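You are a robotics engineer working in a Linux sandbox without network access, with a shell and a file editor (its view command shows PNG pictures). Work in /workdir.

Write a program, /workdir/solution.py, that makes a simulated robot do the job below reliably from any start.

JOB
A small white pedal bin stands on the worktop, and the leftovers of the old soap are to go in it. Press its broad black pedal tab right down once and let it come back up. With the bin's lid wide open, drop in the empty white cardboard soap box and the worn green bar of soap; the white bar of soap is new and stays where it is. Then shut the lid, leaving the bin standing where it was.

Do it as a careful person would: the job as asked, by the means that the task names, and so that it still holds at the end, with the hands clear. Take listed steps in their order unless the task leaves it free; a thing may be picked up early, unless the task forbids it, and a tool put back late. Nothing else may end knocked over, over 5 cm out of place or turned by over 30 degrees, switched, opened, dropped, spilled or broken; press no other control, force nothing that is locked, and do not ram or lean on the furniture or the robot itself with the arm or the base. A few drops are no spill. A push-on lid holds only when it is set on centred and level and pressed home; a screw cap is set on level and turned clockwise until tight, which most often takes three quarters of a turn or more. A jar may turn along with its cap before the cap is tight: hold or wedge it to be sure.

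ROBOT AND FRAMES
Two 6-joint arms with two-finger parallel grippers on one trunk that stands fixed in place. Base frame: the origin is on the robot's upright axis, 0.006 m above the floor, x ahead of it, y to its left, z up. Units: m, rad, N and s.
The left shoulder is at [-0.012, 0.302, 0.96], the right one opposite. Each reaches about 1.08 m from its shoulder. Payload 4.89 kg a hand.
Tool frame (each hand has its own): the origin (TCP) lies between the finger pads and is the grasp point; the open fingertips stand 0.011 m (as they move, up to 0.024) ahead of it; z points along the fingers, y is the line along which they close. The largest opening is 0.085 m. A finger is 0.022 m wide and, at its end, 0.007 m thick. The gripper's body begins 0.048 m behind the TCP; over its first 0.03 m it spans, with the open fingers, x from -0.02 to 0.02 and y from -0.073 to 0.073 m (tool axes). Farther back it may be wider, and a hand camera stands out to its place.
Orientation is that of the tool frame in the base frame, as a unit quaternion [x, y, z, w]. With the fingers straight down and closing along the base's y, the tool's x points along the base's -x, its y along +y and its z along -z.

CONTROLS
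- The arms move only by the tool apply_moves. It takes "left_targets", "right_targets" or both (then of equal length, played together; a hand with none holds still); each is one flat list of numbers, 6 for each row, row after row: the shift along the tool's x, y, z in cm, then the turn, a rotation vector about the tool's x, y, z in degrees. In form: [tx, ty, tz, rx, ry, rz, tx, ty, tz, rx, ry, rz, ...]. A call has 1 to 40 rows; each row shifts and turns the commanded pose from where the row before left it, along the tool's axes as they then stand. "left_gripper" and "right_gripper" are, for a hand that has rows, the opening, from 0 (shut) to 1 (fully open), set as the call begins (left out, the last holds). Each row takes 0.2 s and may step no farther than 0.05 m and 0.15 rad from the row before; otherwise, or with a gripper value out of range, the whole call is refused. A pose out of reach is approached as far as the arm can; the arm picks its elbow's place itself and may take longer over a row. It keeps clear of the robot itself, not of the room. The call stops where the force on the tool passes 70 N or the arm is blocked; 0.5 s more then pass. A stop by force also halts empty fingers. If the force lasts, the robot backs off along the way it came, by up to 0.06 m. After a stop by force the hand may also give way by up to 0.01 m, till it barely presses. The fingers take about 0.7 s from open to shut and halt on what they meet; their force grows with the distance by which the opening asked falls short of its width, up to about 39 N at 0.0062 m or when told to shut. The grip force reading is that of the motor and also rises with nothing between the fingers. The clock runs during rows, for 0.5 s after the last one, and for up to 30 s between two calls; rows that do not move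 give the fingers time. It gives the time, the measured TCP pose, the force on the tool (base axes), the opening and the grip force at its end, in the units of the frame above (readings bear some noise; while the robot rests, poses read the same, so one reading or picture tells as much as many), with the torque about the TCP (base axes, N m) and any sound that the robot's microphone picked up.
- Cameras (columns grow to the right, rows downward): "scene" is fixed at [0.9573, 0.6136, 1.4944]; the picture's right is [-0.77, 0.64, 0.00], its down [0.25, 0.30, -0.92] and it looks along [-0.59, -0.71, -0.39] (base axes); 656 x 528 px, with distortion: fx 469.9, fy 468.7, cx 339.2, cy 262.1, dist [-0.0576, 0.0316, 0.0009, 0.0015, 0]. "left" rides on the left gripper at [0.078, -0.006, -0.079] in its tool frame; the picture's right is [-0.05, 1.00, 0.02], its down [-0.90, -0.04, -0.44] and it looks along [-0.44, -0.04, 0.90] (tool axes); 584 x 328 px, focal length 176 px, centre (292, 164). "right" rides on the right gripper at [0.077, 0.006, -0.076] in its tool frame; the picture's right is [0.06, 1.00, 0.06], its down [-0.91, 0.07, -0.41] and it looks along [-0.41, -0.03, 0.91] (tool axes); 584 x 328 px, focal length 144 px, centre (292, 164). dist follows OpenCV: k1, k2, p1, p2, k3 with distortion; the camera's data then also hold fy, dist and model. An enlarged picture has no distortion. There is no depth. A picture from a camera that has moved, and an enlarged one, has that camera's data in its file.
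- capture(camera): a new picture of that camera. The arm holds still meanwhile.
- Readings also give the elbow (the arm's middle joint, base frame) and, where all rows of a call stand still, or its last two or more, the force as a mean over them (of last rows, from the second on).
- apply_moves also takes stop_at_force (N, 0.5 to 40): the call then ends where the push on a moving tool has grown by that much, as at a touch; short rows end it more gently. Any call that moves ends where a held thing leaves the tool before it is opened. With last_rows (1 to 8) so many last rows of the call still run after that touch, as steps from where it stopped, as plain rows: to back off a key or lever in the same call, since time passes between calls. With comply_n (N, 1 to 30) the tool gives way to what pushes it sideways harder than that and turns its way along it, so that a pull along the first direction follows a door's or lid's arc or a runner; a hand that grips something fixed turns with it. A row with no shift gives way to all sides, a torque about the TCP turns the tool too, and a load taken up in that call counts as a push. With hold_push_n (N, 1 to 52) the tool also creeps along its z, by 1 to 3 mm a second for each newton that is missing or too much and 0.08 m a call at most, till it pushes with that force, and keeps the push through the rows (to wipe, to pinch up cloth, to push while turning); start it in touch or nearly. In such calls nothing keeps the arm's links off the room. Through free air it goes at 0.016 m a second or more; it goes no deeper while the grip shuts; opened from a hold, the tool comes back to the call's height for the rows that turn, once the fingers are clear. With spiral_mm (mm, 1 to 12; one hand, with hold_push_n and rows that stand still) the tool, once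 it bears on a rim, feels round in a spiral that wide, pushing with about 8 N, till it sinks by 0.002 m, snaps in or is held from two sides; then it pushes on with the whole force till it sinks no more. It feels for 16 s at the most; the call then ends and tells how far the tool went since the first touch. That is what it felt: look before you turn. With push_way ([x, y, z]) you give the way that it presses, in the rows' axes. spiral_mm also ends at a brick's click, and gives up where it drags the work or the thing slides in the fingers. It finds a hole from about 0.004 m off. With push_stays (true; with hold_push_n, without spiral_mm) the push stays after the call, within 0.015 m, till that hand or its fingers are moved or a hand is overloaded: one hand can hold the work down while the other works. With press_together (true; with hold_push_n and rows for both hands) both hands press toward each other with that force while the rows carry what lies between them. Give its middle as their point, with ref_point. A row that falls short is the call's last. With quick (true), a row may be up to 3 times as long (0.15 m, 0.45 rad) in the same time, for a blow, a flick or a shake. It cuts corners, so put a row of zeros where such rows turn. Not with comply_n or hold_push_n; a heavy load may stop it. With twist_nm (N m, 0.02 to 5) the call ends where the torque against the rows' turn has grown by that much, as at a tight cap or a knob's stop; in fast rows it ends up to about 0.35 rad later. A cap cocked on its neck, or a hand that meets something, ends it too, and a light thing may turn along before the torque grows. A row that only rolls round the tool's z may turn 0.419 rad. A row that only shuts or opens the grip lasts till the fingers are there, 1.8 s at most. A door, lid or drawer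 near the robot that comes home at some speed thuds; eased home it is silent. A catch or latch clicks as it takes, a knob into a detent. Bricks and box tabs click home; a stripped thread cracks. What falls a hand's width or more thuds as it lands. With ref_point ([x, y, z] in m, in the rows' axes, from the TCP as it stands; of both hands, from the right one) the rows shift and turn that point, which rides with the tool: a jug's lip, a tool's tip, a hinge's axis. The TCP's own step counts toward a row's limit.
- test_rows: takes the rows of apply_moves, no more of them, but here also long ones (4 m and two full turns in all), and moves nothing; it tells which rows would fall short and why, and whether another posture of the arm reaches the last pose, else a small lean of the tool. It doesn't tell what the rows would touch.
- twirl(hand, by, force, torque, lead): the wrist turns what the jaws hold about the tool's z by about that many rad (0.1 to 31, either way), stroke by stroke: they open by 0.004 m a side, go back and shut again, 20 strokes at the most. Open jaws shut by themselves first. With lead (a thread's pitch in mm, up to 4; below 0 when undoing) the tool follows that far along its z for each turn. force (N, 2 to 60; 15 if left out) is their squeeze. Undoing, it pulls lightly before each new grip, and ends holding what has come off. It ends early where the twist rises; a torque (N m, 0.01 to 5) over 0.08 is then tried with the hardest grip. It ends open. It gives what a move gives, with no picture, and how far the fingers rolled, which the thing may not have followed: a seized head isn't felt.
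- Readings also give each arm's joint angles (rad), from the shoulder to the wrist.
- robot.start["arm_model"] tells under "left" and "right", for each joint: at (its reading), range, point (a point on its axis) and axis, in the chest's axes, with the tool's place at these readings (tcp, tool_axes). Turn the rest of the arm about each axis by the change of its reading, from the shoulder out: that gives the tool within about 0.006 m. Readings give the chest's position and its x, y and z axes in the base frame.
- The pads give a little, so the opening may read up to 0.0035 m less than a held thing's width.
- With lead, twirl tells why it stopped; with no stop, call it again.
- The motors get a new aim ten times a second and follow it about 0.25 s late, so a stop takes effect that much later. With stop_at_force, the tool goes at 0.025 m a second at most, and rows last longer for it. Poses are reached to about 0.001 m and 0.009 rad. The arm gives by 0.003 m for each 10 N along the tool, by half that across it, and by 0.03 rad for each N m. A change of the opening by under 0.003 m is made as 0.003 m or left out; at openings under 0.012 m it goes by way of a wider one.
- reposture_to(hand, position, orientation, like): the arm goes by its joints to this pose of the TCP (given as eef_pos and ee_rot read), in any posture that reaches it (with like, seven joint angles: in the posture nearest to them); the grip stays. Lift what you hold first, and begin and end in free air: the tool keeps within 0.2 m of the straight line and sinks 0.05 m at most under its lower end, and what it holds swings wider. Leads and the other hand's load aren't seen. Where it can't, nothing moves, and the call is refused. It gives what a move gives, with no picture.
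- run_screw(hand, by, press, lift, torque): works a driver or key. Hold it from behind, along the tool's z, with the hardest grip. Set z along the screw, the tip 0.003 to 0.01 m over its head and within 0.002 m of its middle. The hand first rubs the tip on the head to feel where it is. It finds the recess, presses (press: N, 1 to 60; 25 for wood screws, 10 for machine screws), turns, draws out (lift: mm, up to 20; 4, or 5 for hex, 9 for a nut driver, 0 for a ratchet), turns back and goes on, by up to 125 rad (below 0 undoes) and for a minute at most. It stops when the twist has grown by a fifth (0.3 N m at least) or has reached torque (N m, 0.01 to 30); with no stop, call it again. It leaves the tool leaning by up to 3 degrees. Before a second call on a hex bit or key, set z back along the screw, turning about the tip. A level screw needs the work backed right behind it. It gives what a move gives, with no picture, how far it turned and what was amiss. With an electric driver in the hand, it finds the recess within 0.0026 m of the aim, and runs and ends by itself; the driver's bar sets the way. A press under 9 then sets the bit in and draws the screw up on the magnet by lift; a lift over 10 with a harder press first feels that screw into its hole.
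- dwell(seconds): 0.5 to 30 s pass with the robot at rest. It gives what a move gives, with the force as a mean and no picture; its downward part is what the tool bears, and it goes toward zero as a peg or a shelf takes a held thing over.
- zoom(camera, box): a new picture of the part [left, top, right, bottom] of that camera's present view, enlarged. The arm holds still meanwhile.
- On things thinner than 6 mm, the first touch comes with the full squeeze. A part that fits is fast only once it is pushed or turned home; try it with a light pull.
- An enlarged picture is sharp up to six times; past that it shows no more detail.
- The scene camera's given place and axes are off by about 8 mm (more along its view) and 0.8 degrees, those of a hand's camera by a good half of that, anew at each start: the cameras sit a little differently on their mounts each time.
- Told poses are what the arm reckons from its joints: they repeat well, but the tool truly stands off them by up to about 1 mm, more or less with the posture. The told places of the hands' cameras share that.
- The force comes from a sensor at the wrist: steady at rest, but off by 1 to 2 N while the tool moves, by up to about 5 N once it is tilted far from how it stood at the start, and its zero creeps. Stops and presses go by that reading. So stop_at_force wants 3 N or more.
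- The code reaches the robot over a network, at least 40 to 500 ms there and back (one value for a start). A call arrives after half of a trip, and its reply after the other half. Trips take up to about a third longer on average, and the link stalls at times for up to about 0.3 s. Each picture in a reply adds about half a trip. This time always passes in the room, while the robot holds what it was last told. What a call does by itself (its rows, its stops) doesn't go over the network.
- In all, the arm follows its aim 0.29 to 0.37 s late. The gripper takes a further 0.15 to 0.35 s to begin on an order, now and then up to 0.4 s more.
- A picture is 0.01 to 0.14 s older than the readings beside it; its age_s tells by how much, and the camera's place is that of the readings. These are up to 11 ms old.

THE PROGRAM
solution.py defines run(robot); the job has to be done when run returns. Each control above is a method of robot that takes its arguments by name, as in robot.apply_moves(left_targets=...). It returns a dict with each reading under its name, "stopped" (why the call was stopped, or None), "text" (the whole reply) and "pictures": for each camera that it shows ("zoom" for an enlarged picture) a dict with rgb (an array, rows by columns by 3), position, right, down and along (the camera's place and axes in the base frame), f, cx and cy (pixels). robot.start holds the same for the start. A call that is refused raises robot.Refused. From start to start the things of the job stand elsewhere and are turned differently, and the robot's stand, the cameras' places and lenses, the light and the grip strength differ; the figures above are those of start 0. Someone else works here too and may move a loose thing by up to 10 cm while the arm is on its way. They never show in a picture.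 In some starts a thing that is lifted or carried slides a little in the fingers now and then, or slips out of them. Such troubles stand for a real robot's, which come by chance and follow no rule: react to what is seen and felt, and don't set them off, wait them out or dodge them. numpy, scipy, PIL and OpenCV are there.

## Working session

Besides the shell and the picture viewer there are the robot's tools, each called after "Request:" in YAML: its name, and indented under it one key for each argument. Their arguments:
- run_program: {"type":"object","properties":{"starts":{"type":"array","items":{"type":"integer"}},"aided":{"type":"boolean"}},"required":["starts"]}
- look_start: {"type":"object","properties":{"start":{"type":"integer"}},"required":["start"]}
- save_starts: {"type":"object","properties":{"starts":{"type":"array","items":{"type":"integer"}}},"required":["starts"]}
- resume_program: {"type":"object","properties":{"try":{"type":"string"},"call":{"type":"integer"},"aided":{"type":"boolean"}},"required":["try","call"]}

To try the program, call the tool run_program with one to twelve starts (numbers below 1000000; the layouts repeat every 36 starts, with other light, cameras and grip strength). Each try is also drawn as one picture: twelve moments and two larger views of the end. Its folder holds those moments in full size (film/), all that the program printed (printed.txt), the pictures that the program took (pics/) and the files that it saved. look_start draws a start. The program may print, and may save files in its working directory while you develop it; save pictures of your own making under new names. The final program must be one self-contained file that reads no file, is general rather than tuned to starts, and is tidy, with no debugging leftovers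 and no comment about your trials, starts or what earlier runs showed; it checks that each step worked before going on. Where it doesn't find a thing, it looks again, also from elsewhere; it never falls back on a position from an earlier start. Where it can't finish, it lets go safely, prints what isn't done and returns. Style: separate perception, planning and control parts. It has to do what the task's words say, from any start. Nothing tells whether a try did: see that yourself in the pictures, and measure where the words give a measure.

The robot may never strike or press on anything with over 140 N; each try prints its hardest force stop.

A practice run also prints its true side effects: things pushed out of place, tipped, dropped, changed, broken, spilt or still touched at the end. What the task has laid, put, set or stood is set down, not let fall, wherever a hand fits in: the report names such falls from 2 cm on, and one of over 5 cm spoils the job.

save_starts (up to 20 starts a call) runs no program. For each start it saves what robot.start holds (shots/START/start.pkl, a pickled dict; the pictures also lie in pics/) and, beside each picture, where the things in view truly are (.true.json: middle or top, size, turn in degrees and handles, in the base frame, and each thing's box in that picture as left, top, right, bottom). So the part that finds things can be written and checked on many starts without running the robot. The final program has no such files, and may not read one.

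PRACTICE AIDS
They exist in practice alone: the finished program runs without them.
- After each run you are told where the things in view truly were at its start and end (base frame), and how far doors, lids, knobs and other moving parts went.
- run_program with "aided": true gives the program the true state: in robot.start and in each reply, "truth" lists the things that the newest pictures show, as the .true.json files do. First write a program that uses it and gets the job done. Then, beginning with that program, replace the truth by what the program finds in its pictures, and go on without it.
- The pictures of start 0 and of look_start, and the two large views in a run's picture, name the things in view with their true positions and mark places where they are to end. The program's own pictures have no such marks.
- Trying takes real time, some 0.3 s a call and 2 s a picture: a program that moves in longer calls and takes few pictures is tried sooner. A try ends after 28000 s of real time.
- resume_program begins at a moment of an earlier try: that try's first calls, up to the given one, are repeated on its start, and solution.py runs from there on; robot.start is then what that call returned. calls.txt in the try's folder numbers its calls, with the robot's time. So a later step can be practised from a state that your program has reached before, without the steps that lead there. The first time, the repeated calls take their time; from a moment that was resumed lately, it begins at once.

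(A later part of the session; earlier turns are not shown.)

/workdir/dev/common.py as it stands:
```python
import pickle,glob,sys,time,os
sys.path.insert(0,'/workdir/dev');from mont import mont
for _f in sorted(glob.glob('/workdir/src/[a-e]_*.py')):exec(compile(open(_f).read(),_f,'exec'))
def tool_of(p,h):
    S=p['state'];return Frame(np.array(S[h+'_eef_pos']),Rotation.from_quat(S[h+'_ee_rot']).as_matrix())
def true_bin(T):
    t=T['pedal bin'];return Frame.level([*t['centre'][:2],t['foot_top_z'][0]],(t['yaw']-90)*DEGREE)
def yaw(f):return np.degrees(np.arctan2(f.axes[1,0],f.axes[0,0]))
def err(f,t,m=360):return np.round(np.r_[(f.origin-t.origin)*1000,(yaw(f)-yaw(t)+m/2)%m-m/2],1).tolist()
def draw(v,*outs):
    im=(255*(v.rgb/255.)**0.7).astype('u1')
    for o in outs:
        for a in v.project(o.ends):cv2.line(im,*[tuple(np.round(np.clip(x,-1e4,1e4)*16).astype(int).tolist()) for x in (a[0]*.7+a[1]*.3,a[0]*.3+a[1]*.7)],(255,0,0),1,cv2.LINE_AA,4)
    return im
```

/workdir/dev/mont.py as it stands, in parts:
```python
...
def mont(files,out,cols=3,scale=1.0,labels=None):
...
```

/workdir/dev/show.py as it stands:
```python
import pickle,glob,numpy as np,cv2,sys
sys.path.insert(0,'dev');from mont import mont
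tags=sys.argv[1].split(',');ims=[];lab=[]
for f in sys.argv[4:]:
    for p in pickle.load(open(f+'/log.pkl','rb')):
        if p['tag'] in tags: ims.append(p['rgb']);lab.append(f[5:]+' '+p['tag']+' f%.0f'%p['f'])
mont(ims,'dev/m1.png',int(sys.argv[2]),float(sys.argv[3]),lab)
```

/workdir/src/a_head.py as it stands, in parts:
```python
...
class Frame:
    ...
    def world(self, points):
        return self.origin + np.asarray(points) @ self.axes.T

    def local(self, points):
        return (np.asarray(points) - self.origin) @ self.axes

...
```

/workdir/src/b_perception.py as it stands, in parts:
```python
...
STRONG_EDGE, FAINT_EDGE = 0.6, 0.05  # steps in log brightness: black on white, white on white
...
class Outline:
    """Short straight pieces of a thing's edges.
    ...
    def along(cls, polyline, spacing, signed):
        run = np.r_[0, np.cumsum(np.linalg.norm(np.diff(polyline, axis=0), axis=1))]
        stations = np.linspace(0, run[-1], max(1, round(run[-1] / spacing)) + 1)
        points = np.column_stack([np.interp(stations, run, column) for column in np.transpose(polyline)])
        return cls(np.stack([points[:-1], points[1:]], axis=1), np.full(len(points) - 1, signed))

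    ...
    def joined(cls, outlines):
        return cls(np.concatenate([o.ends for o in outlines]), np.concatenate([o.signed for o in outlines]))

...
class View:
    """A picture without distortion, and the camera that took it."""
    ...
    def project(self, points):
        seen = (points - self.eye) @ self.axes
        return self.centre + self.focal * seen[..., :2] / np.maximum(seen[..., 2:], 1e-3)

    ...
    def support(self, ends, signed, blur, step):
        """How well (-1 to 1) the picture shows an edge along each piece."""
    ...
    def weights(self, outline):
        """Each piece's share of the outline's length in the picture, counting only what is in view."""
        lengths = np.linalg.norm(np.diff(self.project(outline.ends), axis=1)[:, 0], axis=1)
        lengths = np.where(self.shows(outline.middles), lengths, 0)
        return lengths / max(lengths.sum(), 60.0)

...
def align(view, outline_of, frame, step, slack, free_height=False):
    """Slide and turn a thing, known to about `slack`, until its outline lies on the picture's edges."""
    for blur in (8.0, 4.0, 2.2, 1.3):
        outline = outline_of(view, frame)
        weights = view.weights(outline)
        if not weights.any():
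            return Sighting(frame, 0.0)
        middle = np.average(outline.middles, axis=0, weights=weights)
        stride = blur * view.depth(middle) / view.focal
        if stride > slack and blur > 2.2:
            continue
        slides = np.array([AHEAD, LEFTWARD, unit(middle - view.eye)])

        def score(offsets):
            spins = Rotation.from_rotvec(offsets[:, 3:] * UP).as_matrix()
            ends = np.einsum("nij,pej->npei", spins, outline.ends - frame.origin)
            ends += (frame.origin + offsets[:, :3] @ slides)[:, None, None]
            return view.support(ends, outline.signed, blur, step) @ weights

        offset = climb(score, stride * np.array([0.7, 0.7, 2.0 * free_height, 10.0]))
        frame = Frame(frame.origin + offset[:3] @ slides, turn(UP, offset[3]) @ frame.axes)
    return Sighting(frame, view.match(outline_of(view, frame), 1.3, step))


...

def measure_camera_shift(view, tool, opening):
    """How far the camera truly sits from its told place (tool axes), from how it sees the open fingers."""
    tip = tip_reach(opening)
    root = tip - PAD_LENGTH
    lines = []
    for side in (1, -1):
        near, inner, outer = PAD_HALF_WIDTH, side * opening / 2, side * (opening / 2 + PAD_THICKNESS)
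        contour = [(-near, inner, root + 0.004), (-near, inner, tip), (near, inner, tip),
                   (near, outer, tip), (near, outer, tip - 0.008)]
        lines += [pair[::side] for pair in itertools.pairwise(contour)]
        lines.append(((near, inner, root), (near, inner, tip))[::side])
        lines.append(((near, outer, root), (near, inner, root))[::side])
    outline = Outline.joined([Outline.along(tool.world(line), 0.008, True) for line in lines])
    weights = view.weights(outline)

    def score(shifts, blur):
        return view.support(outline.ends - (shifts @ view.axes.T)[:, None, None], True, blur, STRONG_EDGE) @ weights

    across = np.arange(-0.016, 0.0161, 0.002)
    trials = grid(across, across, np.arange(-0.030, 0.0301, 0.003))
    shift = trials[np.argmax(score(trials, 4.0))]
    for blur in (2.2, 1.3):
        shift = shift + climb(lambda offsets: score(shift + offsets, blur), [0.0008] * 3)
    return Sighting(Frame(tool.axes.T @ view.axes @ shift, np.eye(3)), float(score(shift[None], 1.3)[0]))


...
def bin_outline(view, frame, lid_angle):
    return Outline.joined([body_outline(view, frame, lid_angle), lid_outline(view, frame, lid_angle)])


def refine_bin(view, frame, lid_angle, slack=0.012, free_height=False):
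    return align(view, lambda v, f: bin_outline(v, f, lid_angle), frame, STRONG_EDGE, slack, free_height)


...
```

View /workdir/dev/m1.png

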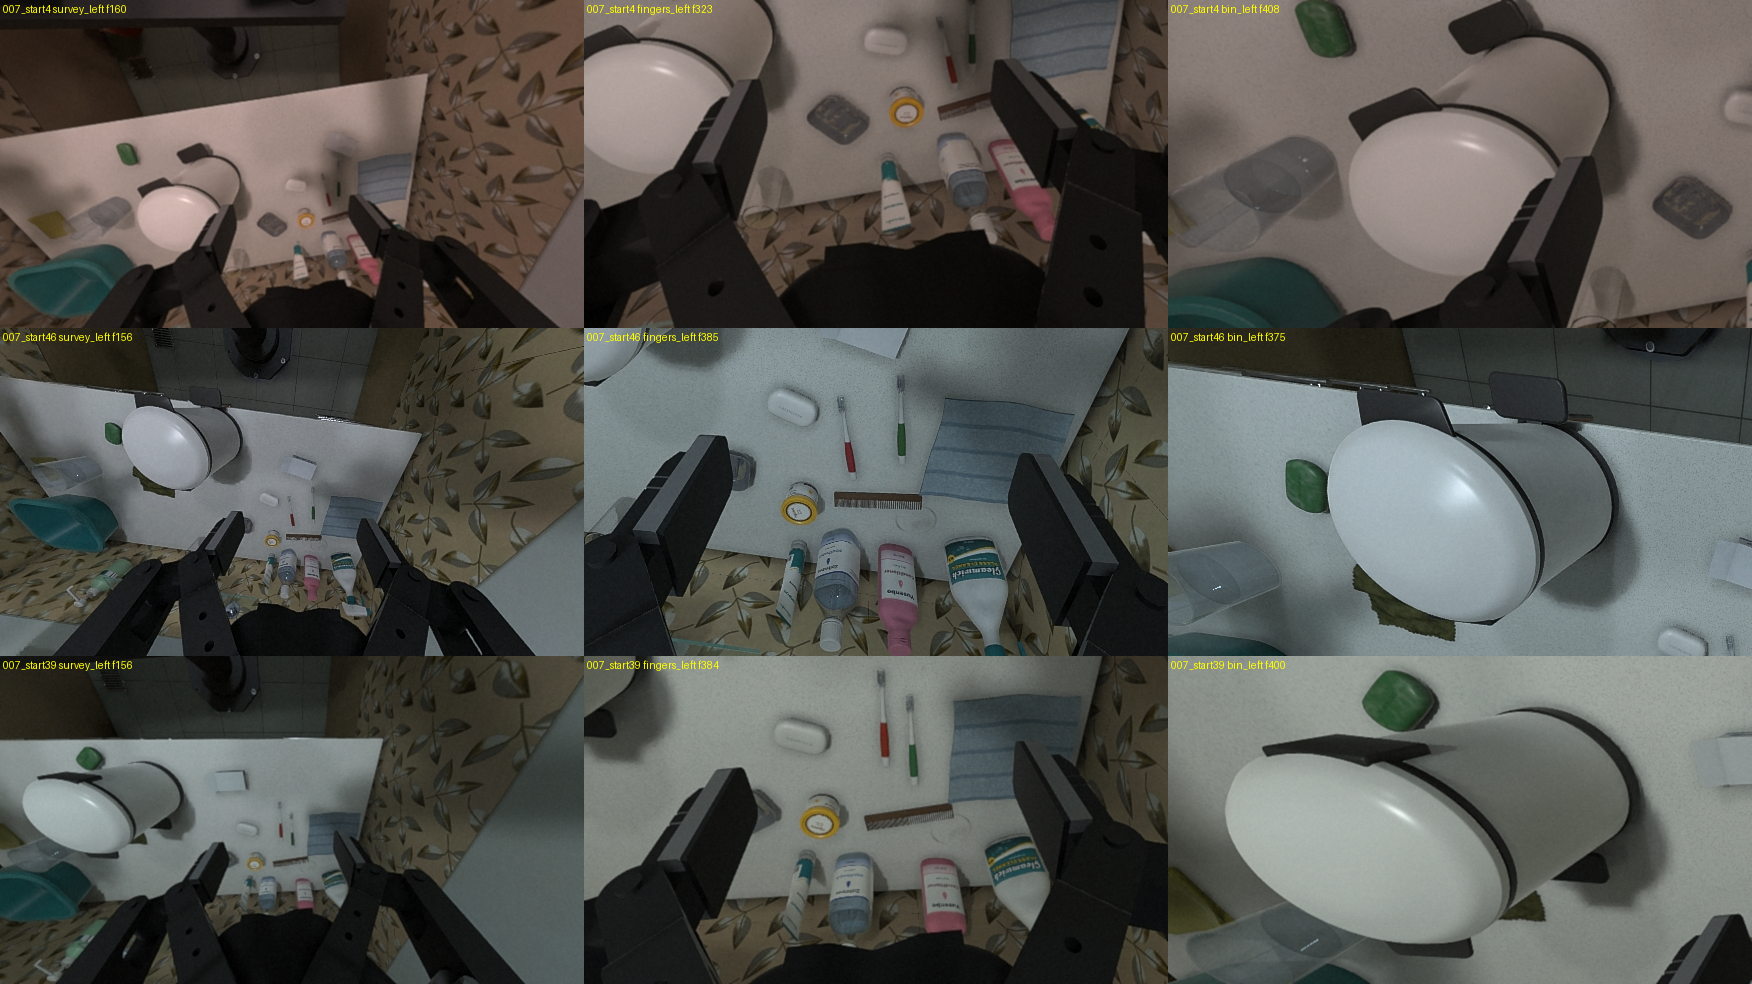

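View /workdir/start0/pics/000_scene.png

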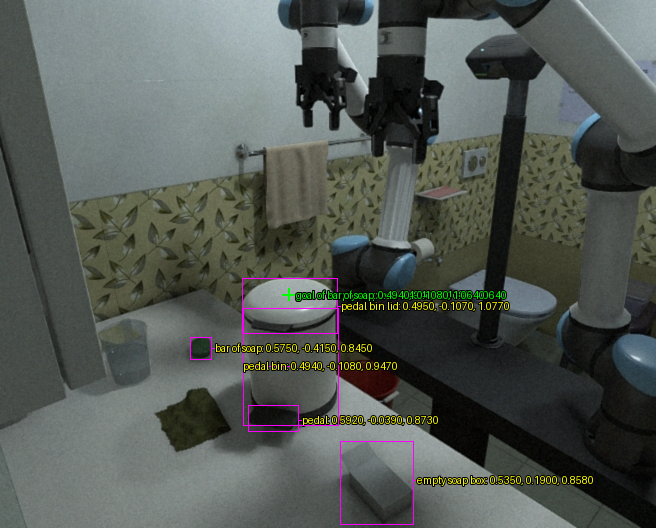

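```bash
cd /workdir && cat >> dev/common.py <<'E'
def draw_sup(v,o,blur=1.3,step=STRONG_EDGE,k=1):
    im=(255*(v.rgb/255.)**0.6).astype('u1');im=cv2.resize(im,None,fx=k,fy=k,interpolation=cv2.INTER_CUBIC)
    S=v.support(o.ends,o.signed,blur,step)
    for a,s in zip((v.project(o.ends)+.5)*k-.5,S):
        c=(0,255,0) if s>0.45 else (255,255,0) if s>0.15 else (0,128,255) if s>-0.15 else (255,0,0)
        cv2.line(im,*[tuple(np.round(np.clip(x,-1e4,1e4)*16).astype(int).tolist()) for x in (a[0]*.8+a[1]*.2,a[0]*.2+a[1]*.8)],c,1,cv2.LINE_AA,4)
    return im
E
python3 - <<'E'
s=open('/workdir/src/b_perception.py').read()
s=s.replace('''        lines.append(((near, inner, root), (near, inner, tip))[::side])
        lines.append(((near, outer, root), (near, inner, root))[::side])
''','''        lines.append(((near, inner, tip), (near, inner, root))[::side])
        lines.append(((near, inner, root), (near, outer, root))[::side])
''')
s=s.replace('''    weights = view.weights(outline)

    def score(shifts, blur):''','''    weights = view.weights(outline)
    global DBG;DBG=outline

    def score(shifts, blur):''')
open('/workdir/src/b_perception.py','w').write(s)
E
cat > dev/t2.py <<'E'
from common import *
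import common
ims=[]
for f in sorted(glob.glob('runs/007_*/log.pkl')):
    P={p['tag']:p for p in pickle.load(open(f,'rb'))}
    for h in HANDS:
        p=P['fingers_'+h];tool=tool_of(p,h);s=measure_camera_shift(View(p),tool,p['state'][h+'_width']);sh=tool.axes@s.frame.origin;print(f,h,np.round(s.frame.origin*1000,1),round(s.score,2),'true pos',np.round(tool.local(np.array(p['position'])+sh),4))
        ims.append(draw_sup(View(p,sh),common.DBG))
mont(ims[:9],'dev/m1.png',3,1)
E
PYTHONPATH=dev python3 dev/t2.py
```

```text
Traceback (most recent call last):
  File "/workdir/dev/t2.py", line 1, in <module>
    from common import *
  File "/workdir/dev/common.py", line 3, in <module>
    for _f in sorted(glob.glob('/workdir/src/[a-e]_*.py')):exec(compile(open(_f).read(),_f,'exec'))
                                                           ~~~~^^^^^^^^^^^^^^^^^^^^^^^^^^^^^^^^^^^^
  File "/workdir/src/a_head.py", line 12, in <module>
    import cv2
ModuleNotFoundError: No module named 'cv2'
```

View /workdir/dev/m1.png

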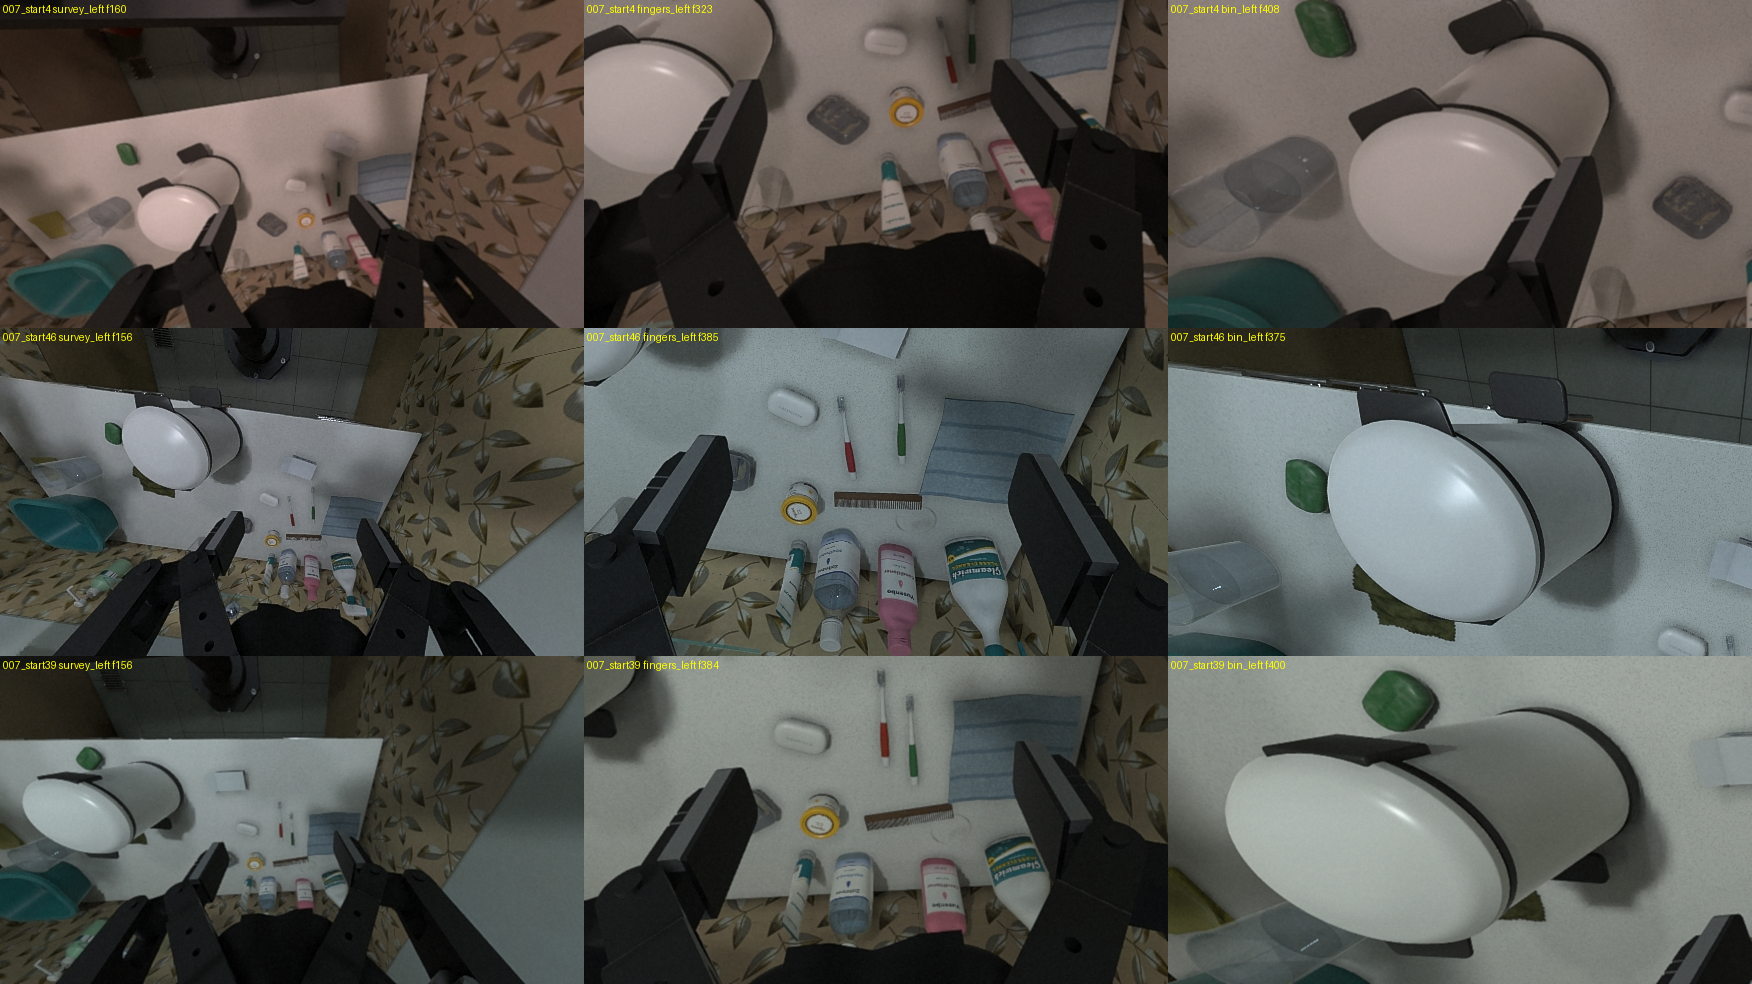

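```bash
cd /workdir && python3 dev/t2.py
```

```text
runs/007_start14/log.pkl left [  3.5  -1.1 -11.8] 0.49 true pos [ 0.0793 -0.0062 -0.0884]
runs/007_start14/log.pkl right [-1.3  0.6 -1.8] 0.4 true pos [ 0.0789  0.001  -0.0819]
runs/007_start39/log.pkl left [-1.7  2.3 -6.9] 0.48 true pos [ 0.075   0.0082 -0.0882]
runs/007_start39/log.pkl right [ 2.2  2.9 -4.5] 0.47 true pos [ 0.0821  0.0076 -0.0872]
runs/007_start4/log.pkl left [ -4.9  -0.8 -17.5] 0.56 true pos [ 0.0734 -0.0058 -0.0879]
runs/007_start4/log.pkl right [ 1.3 -1.6 -6.9] 0.38 true pos [ 0.0859  0.0052 -0.0849]
runs/007_start46/log.pkl left [-2.8 -0.9  3.2] 0.41 true pos [ 0.0745 -0.0031 -0.0781]
runs/007_start46/log.pkl right [ 1.5 -4.5 -7.3] 0.47 true pos [ 0.0777  0.002  -0.0867]
runs/007_start55/log.pkl left [-0.1  0.6 -1.9] 0.42 true pos [ 0.0783  0.0042 -0.0801]
runs/007_start55/log.pkl right [-1.2 -2.1  7.5] 0.43 true pos [ 0.0741 -0.0008 -0.0708]
runs/007_start7/log.pkl left [-6.   2.8 12.8] 0.4 true pos [ 0.0714  0.0069 -0.0658]
runs/007_start7/log.pkl right [-5.4 -0.4  3.4] 0.39 true pos [ 0.0749 -0.0049 -0.0753]
```

View /workdir/dev/m1.png

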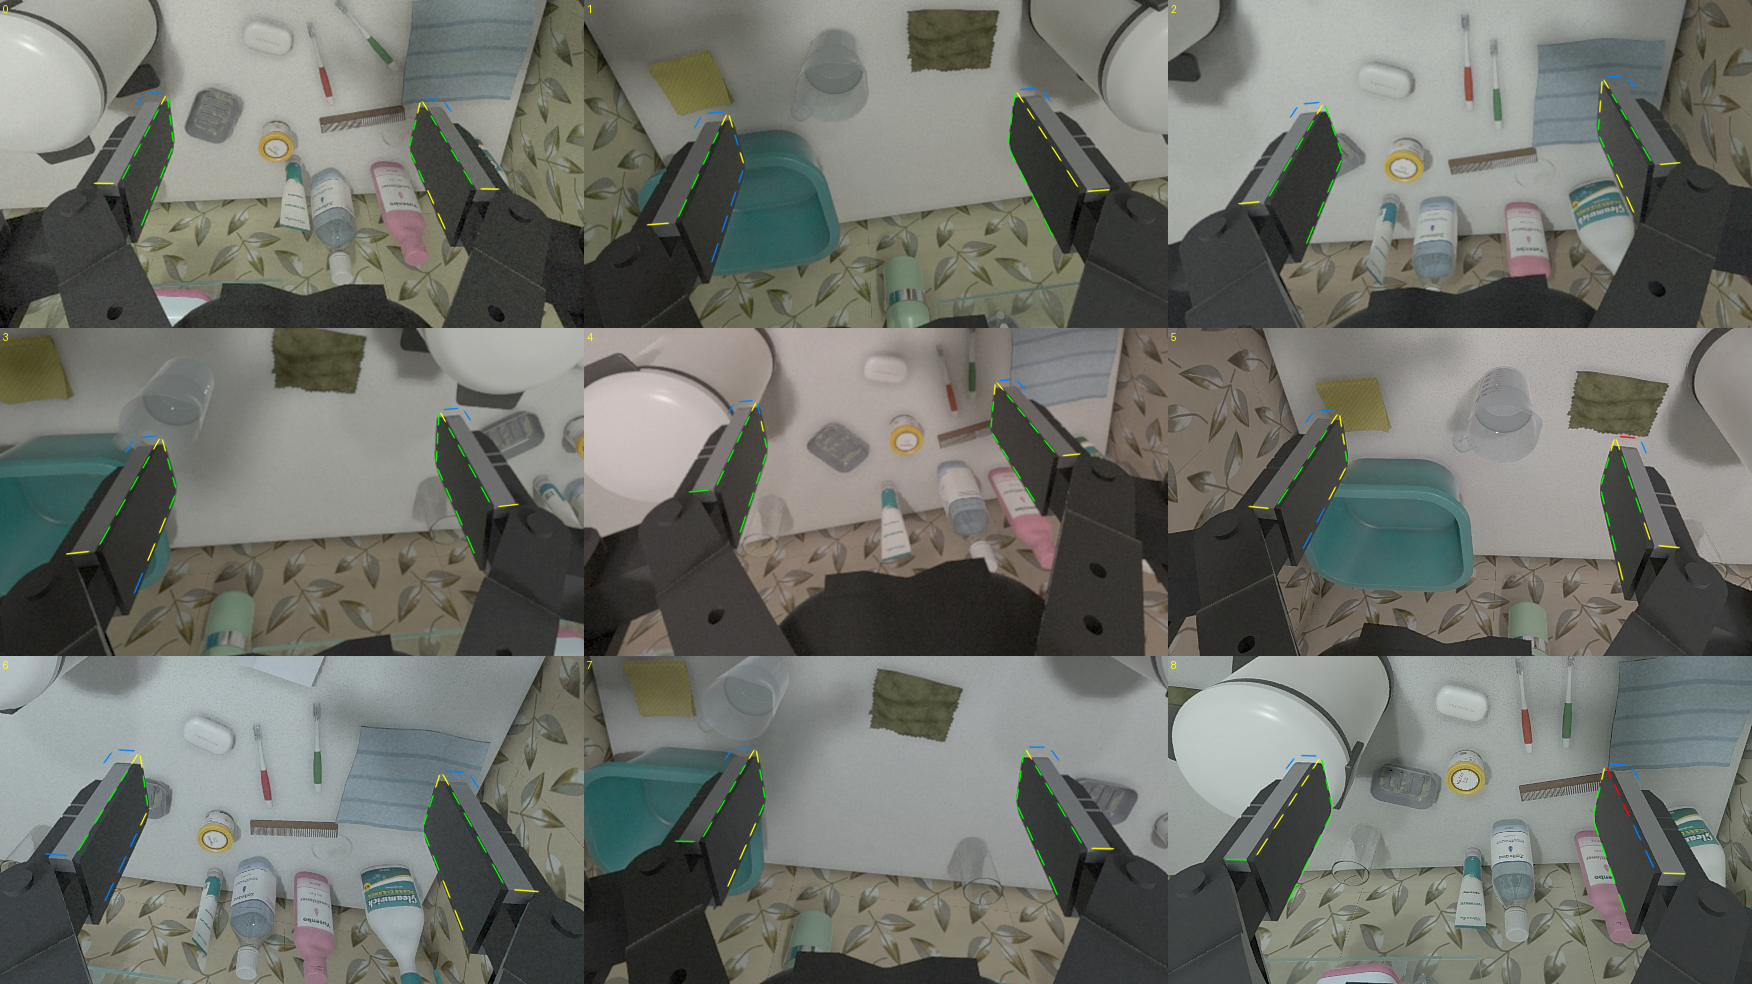

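```bash
cd /workdir && cat > dev/t3.py <<'E'
from common import *
from scipy.optimize import minimize
D=[]
for f in sorted(glob.glob('runs/007_*/log.pkl')):
    P={p['tag']:p for p in pickle.load(open(f,'rb'))}
    for h in HANDS:
        p=P['fingers_'+h];tool=tool_of(p,h);v=View(p);s=measure_camera_shift(v,tool,p['state'][h+'_width']);D.append([v,tool,p['state'][h+'_width'],s.frame.origin.copy()])
def lines(d,op):
    near,L,th,io=d;tip=0.011;root=tip-L;out=[]
    for side in(1,-1):
        inner=side*(op/2+io);outer=inner+side*th
        c=[(-near,inner,root+0.004),(-near,inner,tip),(near,inner,tip),(near,outer,tip),(near,outer,tip-0.008)]
        out+=[p[::side] for p in itertools.pairwise(c)]+[((near,inner,tip),(near,inner,root))[::side],((near,inner,root),(near,outer,root))[::side]]
    return np.array(out)
def sc(d,e,sh,blur):
    v,tool,op,_=e;E=tool.world(lines(d,op)-sh);return v.support(E,True,blur,0.6).mean()
for d0 in ([0.011,0.0375,0.0075,0],[0.011,0.035,0.0065,0]):
  d=np.array(d0)
  for it,blur in enumerate((4.,4.,2.2,2.2,2.2,1.3,1.3,1.3)):
    x0=np.r_[d[1:3],np.concatenate([e[3] for e in D])]*1000
    r=minimize(lambda x:-sum(sc(np.r_[d[0],x[:2]/1000,0],e,x[2+3*i:5+3*i]/1000,blur) for i,e in enumerate(D)),x0,method='L-BFGS-B',options=dict(eps=0.02,maxiter=40))
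    d[1:3]=r.x[:2]/1000
    for i,e in enumerate(D):e[3]=r.x[2+3*i:5+3*i]/1000
  print(d,r.fun/12);print(np.round([e[3]*1000 for e in D],1).T,np.mean([e[3] for e in D],0))
ims=[]
for v,tool,op,sh in D[:6]:
    E=tool.world(lines(d,op)-sh);ims.append(draw_sup(v,Outline(E,np.ones(len(E),bool))))
mont(ims,'dev/m1.png',3,1)
E
python3 dev/t3.py
```

```text
[0.011      0.03638326 0.00050281 0.        ] -0.5183513998248265
[[  3.8  -1.4  -1.3   2.2  -4.8   1.5  -1.8   2.   -1.3  -0.7  -5.9  -4.8]
 [ -1.2   0.3   2.2   2.9  -0.9  -1.8  -1.3  -4.5   0.5  -2.    2.9  -0.3]
 [ -7.4   2.2  -2.4  -0.3 -13.   -3.    7.   -3.1   3.1  11.7  15.1   7. ]] [-0.00104695 -0.00026744  0.00142346]
[0.011      0.03624421 0.00047635 0.        ] -0.5271629237142887
[[  3.7  -1.5  -1.3   2.2  -4.8   1.5  -1.9   1.9  -1.4  -0.5  -5.1  -5. ]
 [ -1.2   0.3   2.3   2.9  -1.   -1.8  -1.3  -4.6   0.5  -1.9   2.5  -0.4]
 [ -7.2   2.4  -2.2  -0.2 -12.8  -2.8   7.2  -2.9   3.3  11.3  16.9   7.3]] [-0.00102423 -0.00029868  0.00167382]
```

View /workdir/dev/m1.png

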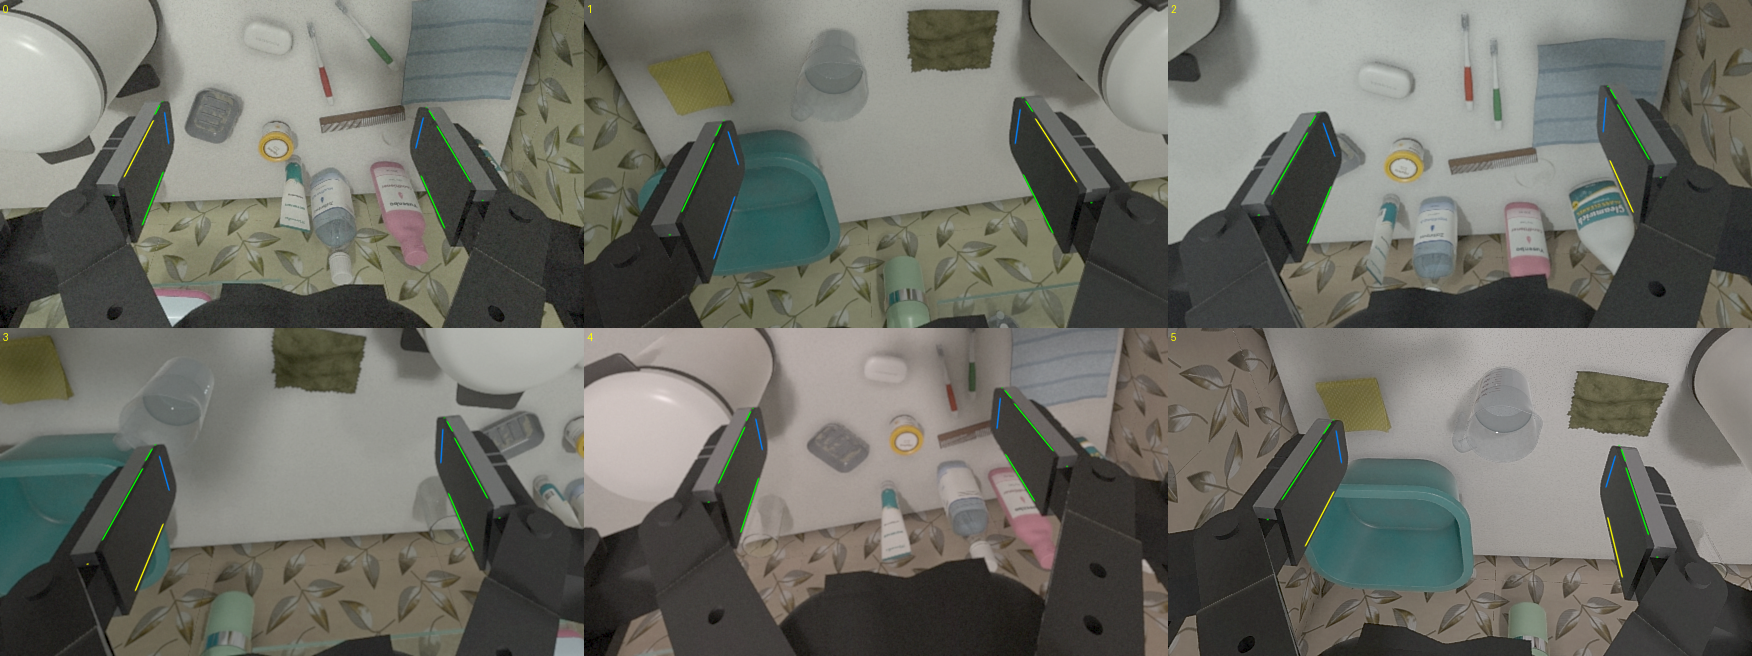

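```bash
cd /workdir && python3 - <<'E'
s=open('dev/t3.py').read()
s=s.replace("near,L,th,io=d;","near,L,ch,th=d;io=0;").replace("c=[(-near,inner,root+0.004),(-near,inner,tip),(near,inner,tip),(near,outer,tip),(near,outer,tip-0.008)]\n        out+=[p[::side] for p in itertools.pairwise(c)]+[((near,inner,tip),(near,inner,root))[::side],((near,inner,root),(near,outer,root))[::side]]",
"sh=tip-ch\n        out+=[p[::side] for p in [((-near,inner,root+0.004),(-near,inner,sh)),((-near+0.003,inner,tip),(near-0.003,inner,tip)),((near,inner,sh),(near,outer,sh)),((near,outer,sh),(near,outer,sh-0.006)),((near,inner,sh),(near,inner,root)),((near,inner,root),(near,outer,root)),((near,outer,root),(near,outer,root+0.012))]]")
s=s.replace("([0.011,0.0375,0.0075,0],[0.011,0.035,0.0065,0])","([0.011,0.0375,0.002,0.007],)").replace("d[1:3]","d[1:4]").replace("x[:2]/1000,0]","x[:3]/1000]").replace("x[2+3*i:5+3*i]","x[3+3*i:6+3*i]").replace("r.x[:2]","r.x[:3]").replace("(4.,4.,2.2,2.2,2.2,1.3,1.3,1.3)","(2.2,2.2,1.3,1.3,1.3)")
s=s.replace("s.frame.origin.copy()","s.frame.origin+[0,0,0.002]")
open('dev/t3.py','w').write(s)
E
python3 dev/t3.py
```

```text
[1.10000000e-02 4.09709103e-02 4.90082344e-03 2.31074071e-05] -0.4652021313461225
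[[  3.7  -1.8  -1.4   2.   -4.9   1.6  -2.1   2.   -1.6  -0.9  -5.3  -5.1]
 [ -1.2   0.3   2.3   2.9  -1.   -1.7  -1.2  -4.6   0.4  -2.    2.8  -0.3]
 [-11.9  -2.1  -6.9  -4.9 -17.6  -7.7   2.6  -7.8  -1.4   6.8  12.3   2.6]] [-0.00114662 -0.00028186 -0.00300502]
```

View /workdir/dev/m1.png

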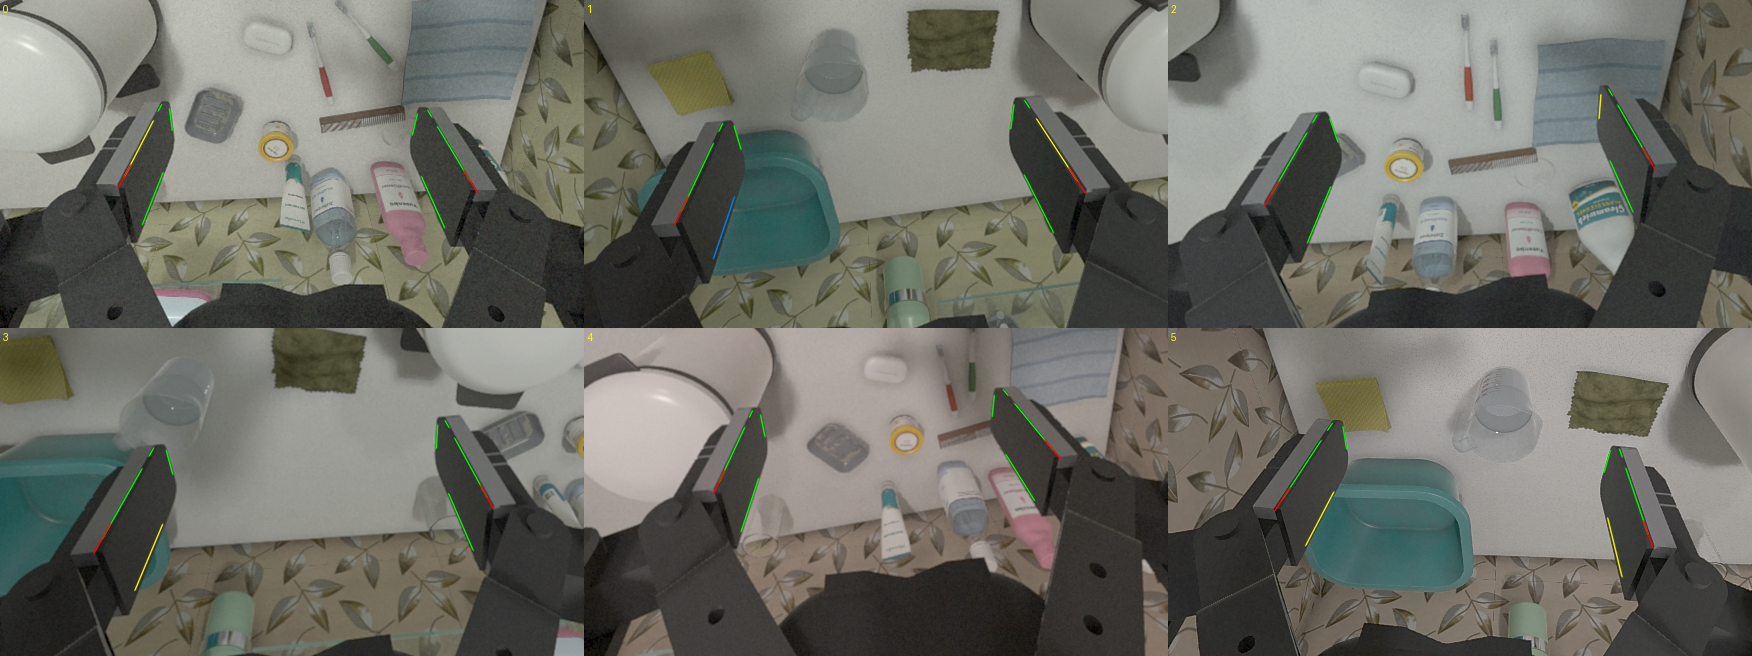

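```bash
cd /workdir && python3 - <<'E'
s=open('/workdir/src/b_perception.py').read()
a=s.index('def measure_camera_shift');b=s.index('    def score(shifts, blur):')
s=s[:a]+'''PAD_EDGES = np.array([  # of the open finger on the tool's +y side, y counted from the pad's face
    [(-0.011, 0, -0.024), (-0.011, 0, 0.008)], [(-0.008, 0, 0.013), (0.008, 0, 0.013)],
    [(0.011, 0, 0.008), (0.011, 0.0065, 0.008)], [(0.011, 0, 0.008), (0.011, 0, -0.028)],
    [(0.011, 0, -0.028), (0.011, 0.0065, -0.028)]])


def measure_camera_shift(view, tool, opening):
    """How far the camera truly sits from its told place (tool axes), from how it sees the open fingers."""
    outline = Outline.joined([Outline.along(tool.world(edge[::side] * [1, side, 1]), 0.008, True)
                              for side in (1, -1) for edge in PAD_EDGES + [0, opening / 2, 0]])
    weights = view.weights(outline)
    global DBG;DBG=outline

'''+s[b:]
open('/workdir/src/b_perception.py','w').write(s)
E
python3 dev/t2.py; sed -i '/global DBG/d' src/b_perception.py
cat > dev/t4.py <<'E'
from common import *
ims=[]
for f in sorted(glob.glob('runs/007_*/log.pkl')):
    P={p['tag']:p for p in pickle.load(open(f,'rb'))};tb=true_bin(P['start']['truth'])
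    for h in HANDS:
        p=P['fingers_'+h];tool=tool_of(p,h);s=measure_camera_shift(View(p),tool,p['state'][h+'_width']);sh=tool.axes@s.frame.origin
        s0=refine_bin(View(P['bin_'+h]),tb,0,0.02,True)
        v=View(P['bin_'+h],sh);s=refine_bin(v,tb,0,0.02,True);s2=refine_bin(v,tb,0,0.02,False);print(f[5:-8],h,'raw',err(s0.frame,tb),'cal',err(s.frame,tb),round(s.score,2),'fixed z',err(s2.frame,tb),round(s2.score,2))
        if h=='left':ims.append(draw_sup(v,bin_outline(v,s.frame,0),k=1.5))
mont(ims[1:5],'dev/m1.png',2,1)
E
python3 dev/t4.py
```

```text
runs/007_start14/log.pkl left [  3.5  -1.1 -10.3] 0.53 true pos [ 0.0793 -0.0062 -0.0869]
runs/007_start14/log.pkl right [-1.5  0.5 -0.6] 0.47 true pos [ 0.0787  0.0008 -0.0807]
runs/007_start39/log.pkl left [-1.7  2.4 -5.8] 0.53 true pos [ 0.075   0.0083 -0.0871]
runs/007_start39/log.pkl right [ 2.1  2.8 -3.2] 0.52 true pos [ 0.0821  0.0075 -0.0859]
runs/007_start4/log.pkl left [ -5.   -0.9 -16.2] 0.62 true pos [ 0.0733 -0.0059 -0.0866]
runs/007_start4/log.pkl right [ 1.2 -1.7 -5.6] 0.46 true pos [ 0.0859  0.0051 -0.0836]
runs/007_start46/log.pkl left [-1.8 -1.4  4.4] 0.46 true pos [ 0.0755 -0.0036 -0.0769]
runs/007_start46/log.pkl right [ 1.7 -4.6 -5.7] 0.51 true pos [ 0.0779  0.0019 -0.0851]
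runs/007_start55/log.pkl left [-1.   0.2  0.2] 0.47 true pos [ 0.0774  0.0038 -0.078 ]
runs/007_start55/log.pkl right [-1.2 -2.   9.1] 0.48 true pos [ 0.074  -0.0007 -0.0692]
runs/007_start7/log.pkl left [-5.9  2.7 14.9] 0.44 true pos [ 0.0714  0.0069 -0.0636]
runs/007_start7/log.pkl right [-5.5 -0.4  3.6] 0.43 true pos [ 0.0748 -0.0049 -0.0751]
007_start14 left raw [6.0, 1.3, -17.0, -1.2] cal [2.4, 0.6, -6.3, -1.0] 0.52 fixed z [-0.8, 3.6, 0.0, -0.0] 0.46
007_start14 right raw [-0.1, 0.9, -6.4, 0.2] cal [1.4, 1.5, -5.8, 0.6] 0.5 fixed z [-1.7, -2.4, 0.0, 0.7] 0.43
007_start39 left raw [2.9, -3.6, -7.3, -0.4] cal [4.4, -1.2, -1.6, -0.4] 0.5 fixed z [3.9, 0.7, 0.0, -0.6] 0.49
007_start39 right raw [0.2, -1.1, -6.8, 0.1] cal [-1.7, 1.7, -4.0, 0.5] 0.44 fixed z [-3.2, 1.0, 0.0, -0.6] 0.42
007_start4 left raw [-5.0, 0.9, -21.1, -0.4] cal [0.2, -0.3, -5.2, -0.4] 0.45 fixed z [-1.9, 2.6, 0.0, -0.8] 0.43
007_start4 right raw [5.3, 3.1, -5.4, -0.3] cal [4.1, 1.3, 0.3, -0.3] 0.55 fixed z [4.4, 1.5, 0.0, -0.3] 0.55
007_start46 left raw [5.4, 1.6, 1.1, 0.4] cal [7.4, -0.0, -3.5, 0.6] 0.51 fixed z [6.0, 1.9, 0.0, 0.3] 0.48
007_start46 right raw [5.7, 7.6, -9.4, 1.1] cal [4.0, 2.9, -3.4, 1.2] 0.45 fixed z [3.9, 0.3, 0.0, 1.2] 0.42
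007_start55 left raw [-0.2, -0.6, -4.3, -1.8] cal [0.8, -0.2, -4.3, -1.8] 0.5 fixed z [-0.9, 1.9, 0.0, -1.9] 0.47
007_start55 right raw [-0.6, 1.1, 8.0, -0.5] cal [0.5, -1.0, -0.9, -0.5] 0.48 fixed z [0.0, -2.1, 0.0, -0.5] 0.48
007_start7 left raw [-9.4, -17.9, -7.8, -3.2] cal [-2.5, -1.9, -1.9, -0.0] 0.47 fixed z [-2.6, 0.1, 0.0, 0.2] 0.46
007_start7 right raw [-5.4, -0.0, 0.7, 0.7] cal [0.0, -0.5, -2.5, 0.7] 0.39 fixed z [0.4, -1.8, 0.0, 0.8] 0.38
```

View /workdir/dev/m1.png

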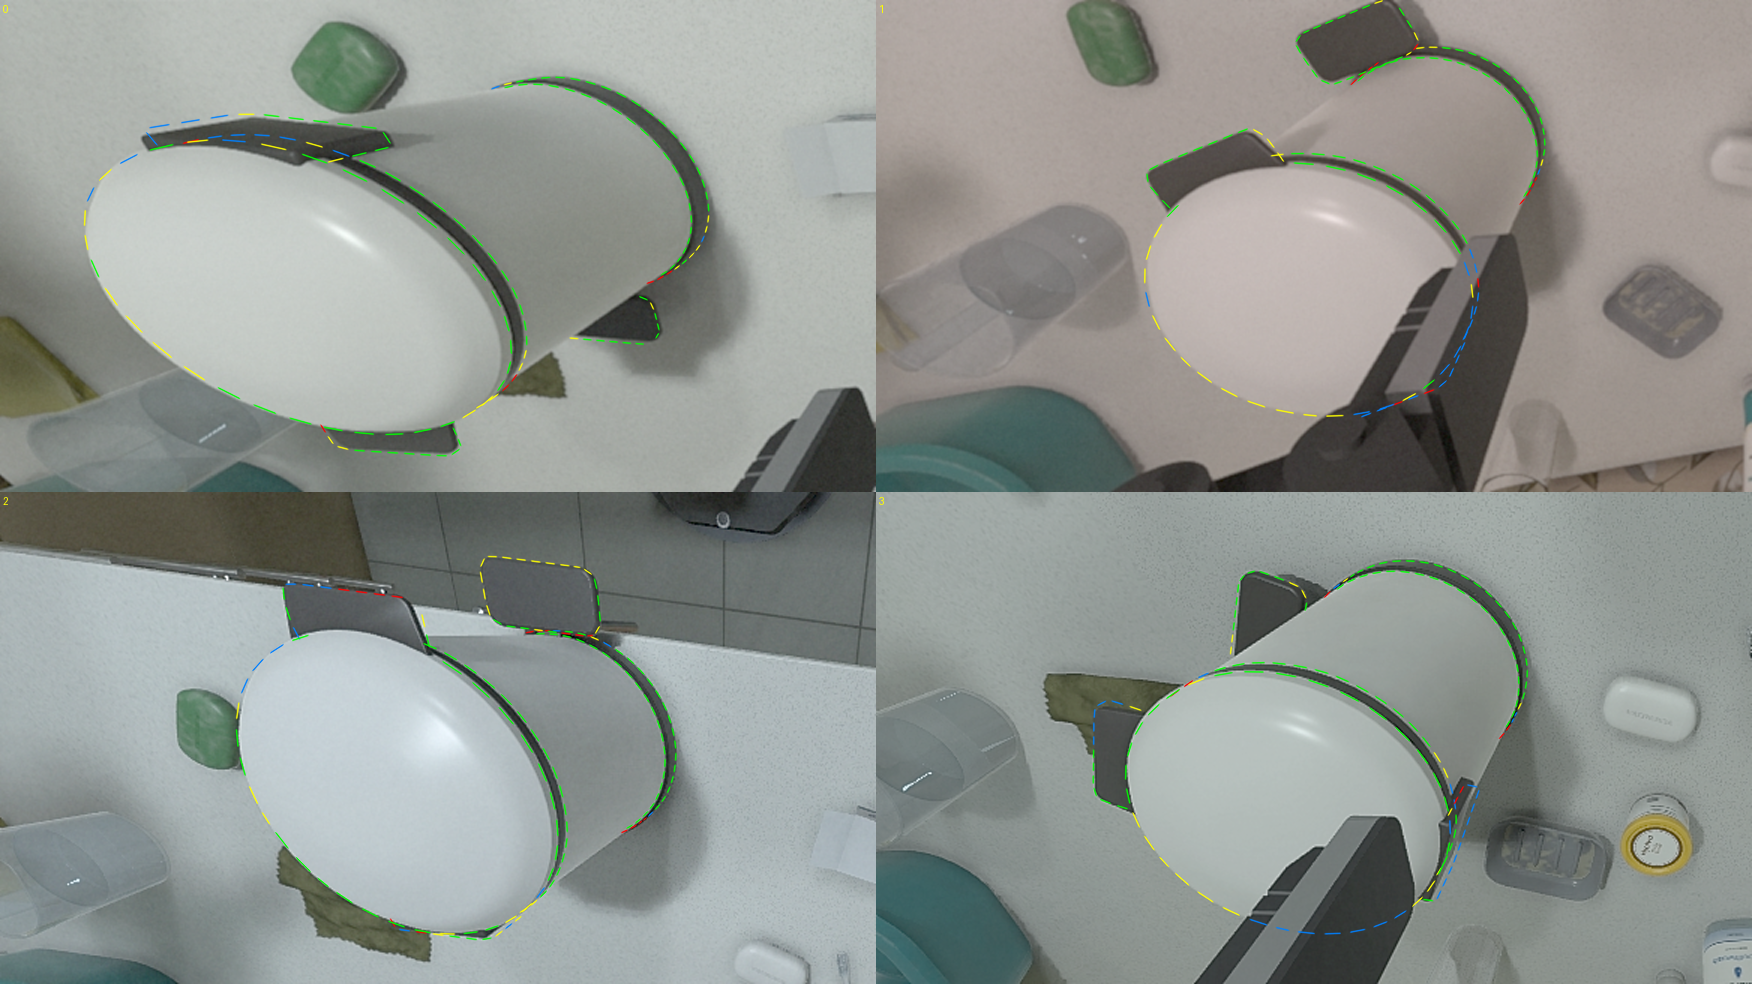

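```bash
cd /workdir && python3 dev/show.py pedal_w,open_w,held,in,pedal,open 3 0.9 runs/006_start7; cp dev/m1.png dev/m2.png;  python3 dev/show.py tile_left,box 4 0.75 runs/007_*
```

```text
(no output)
```

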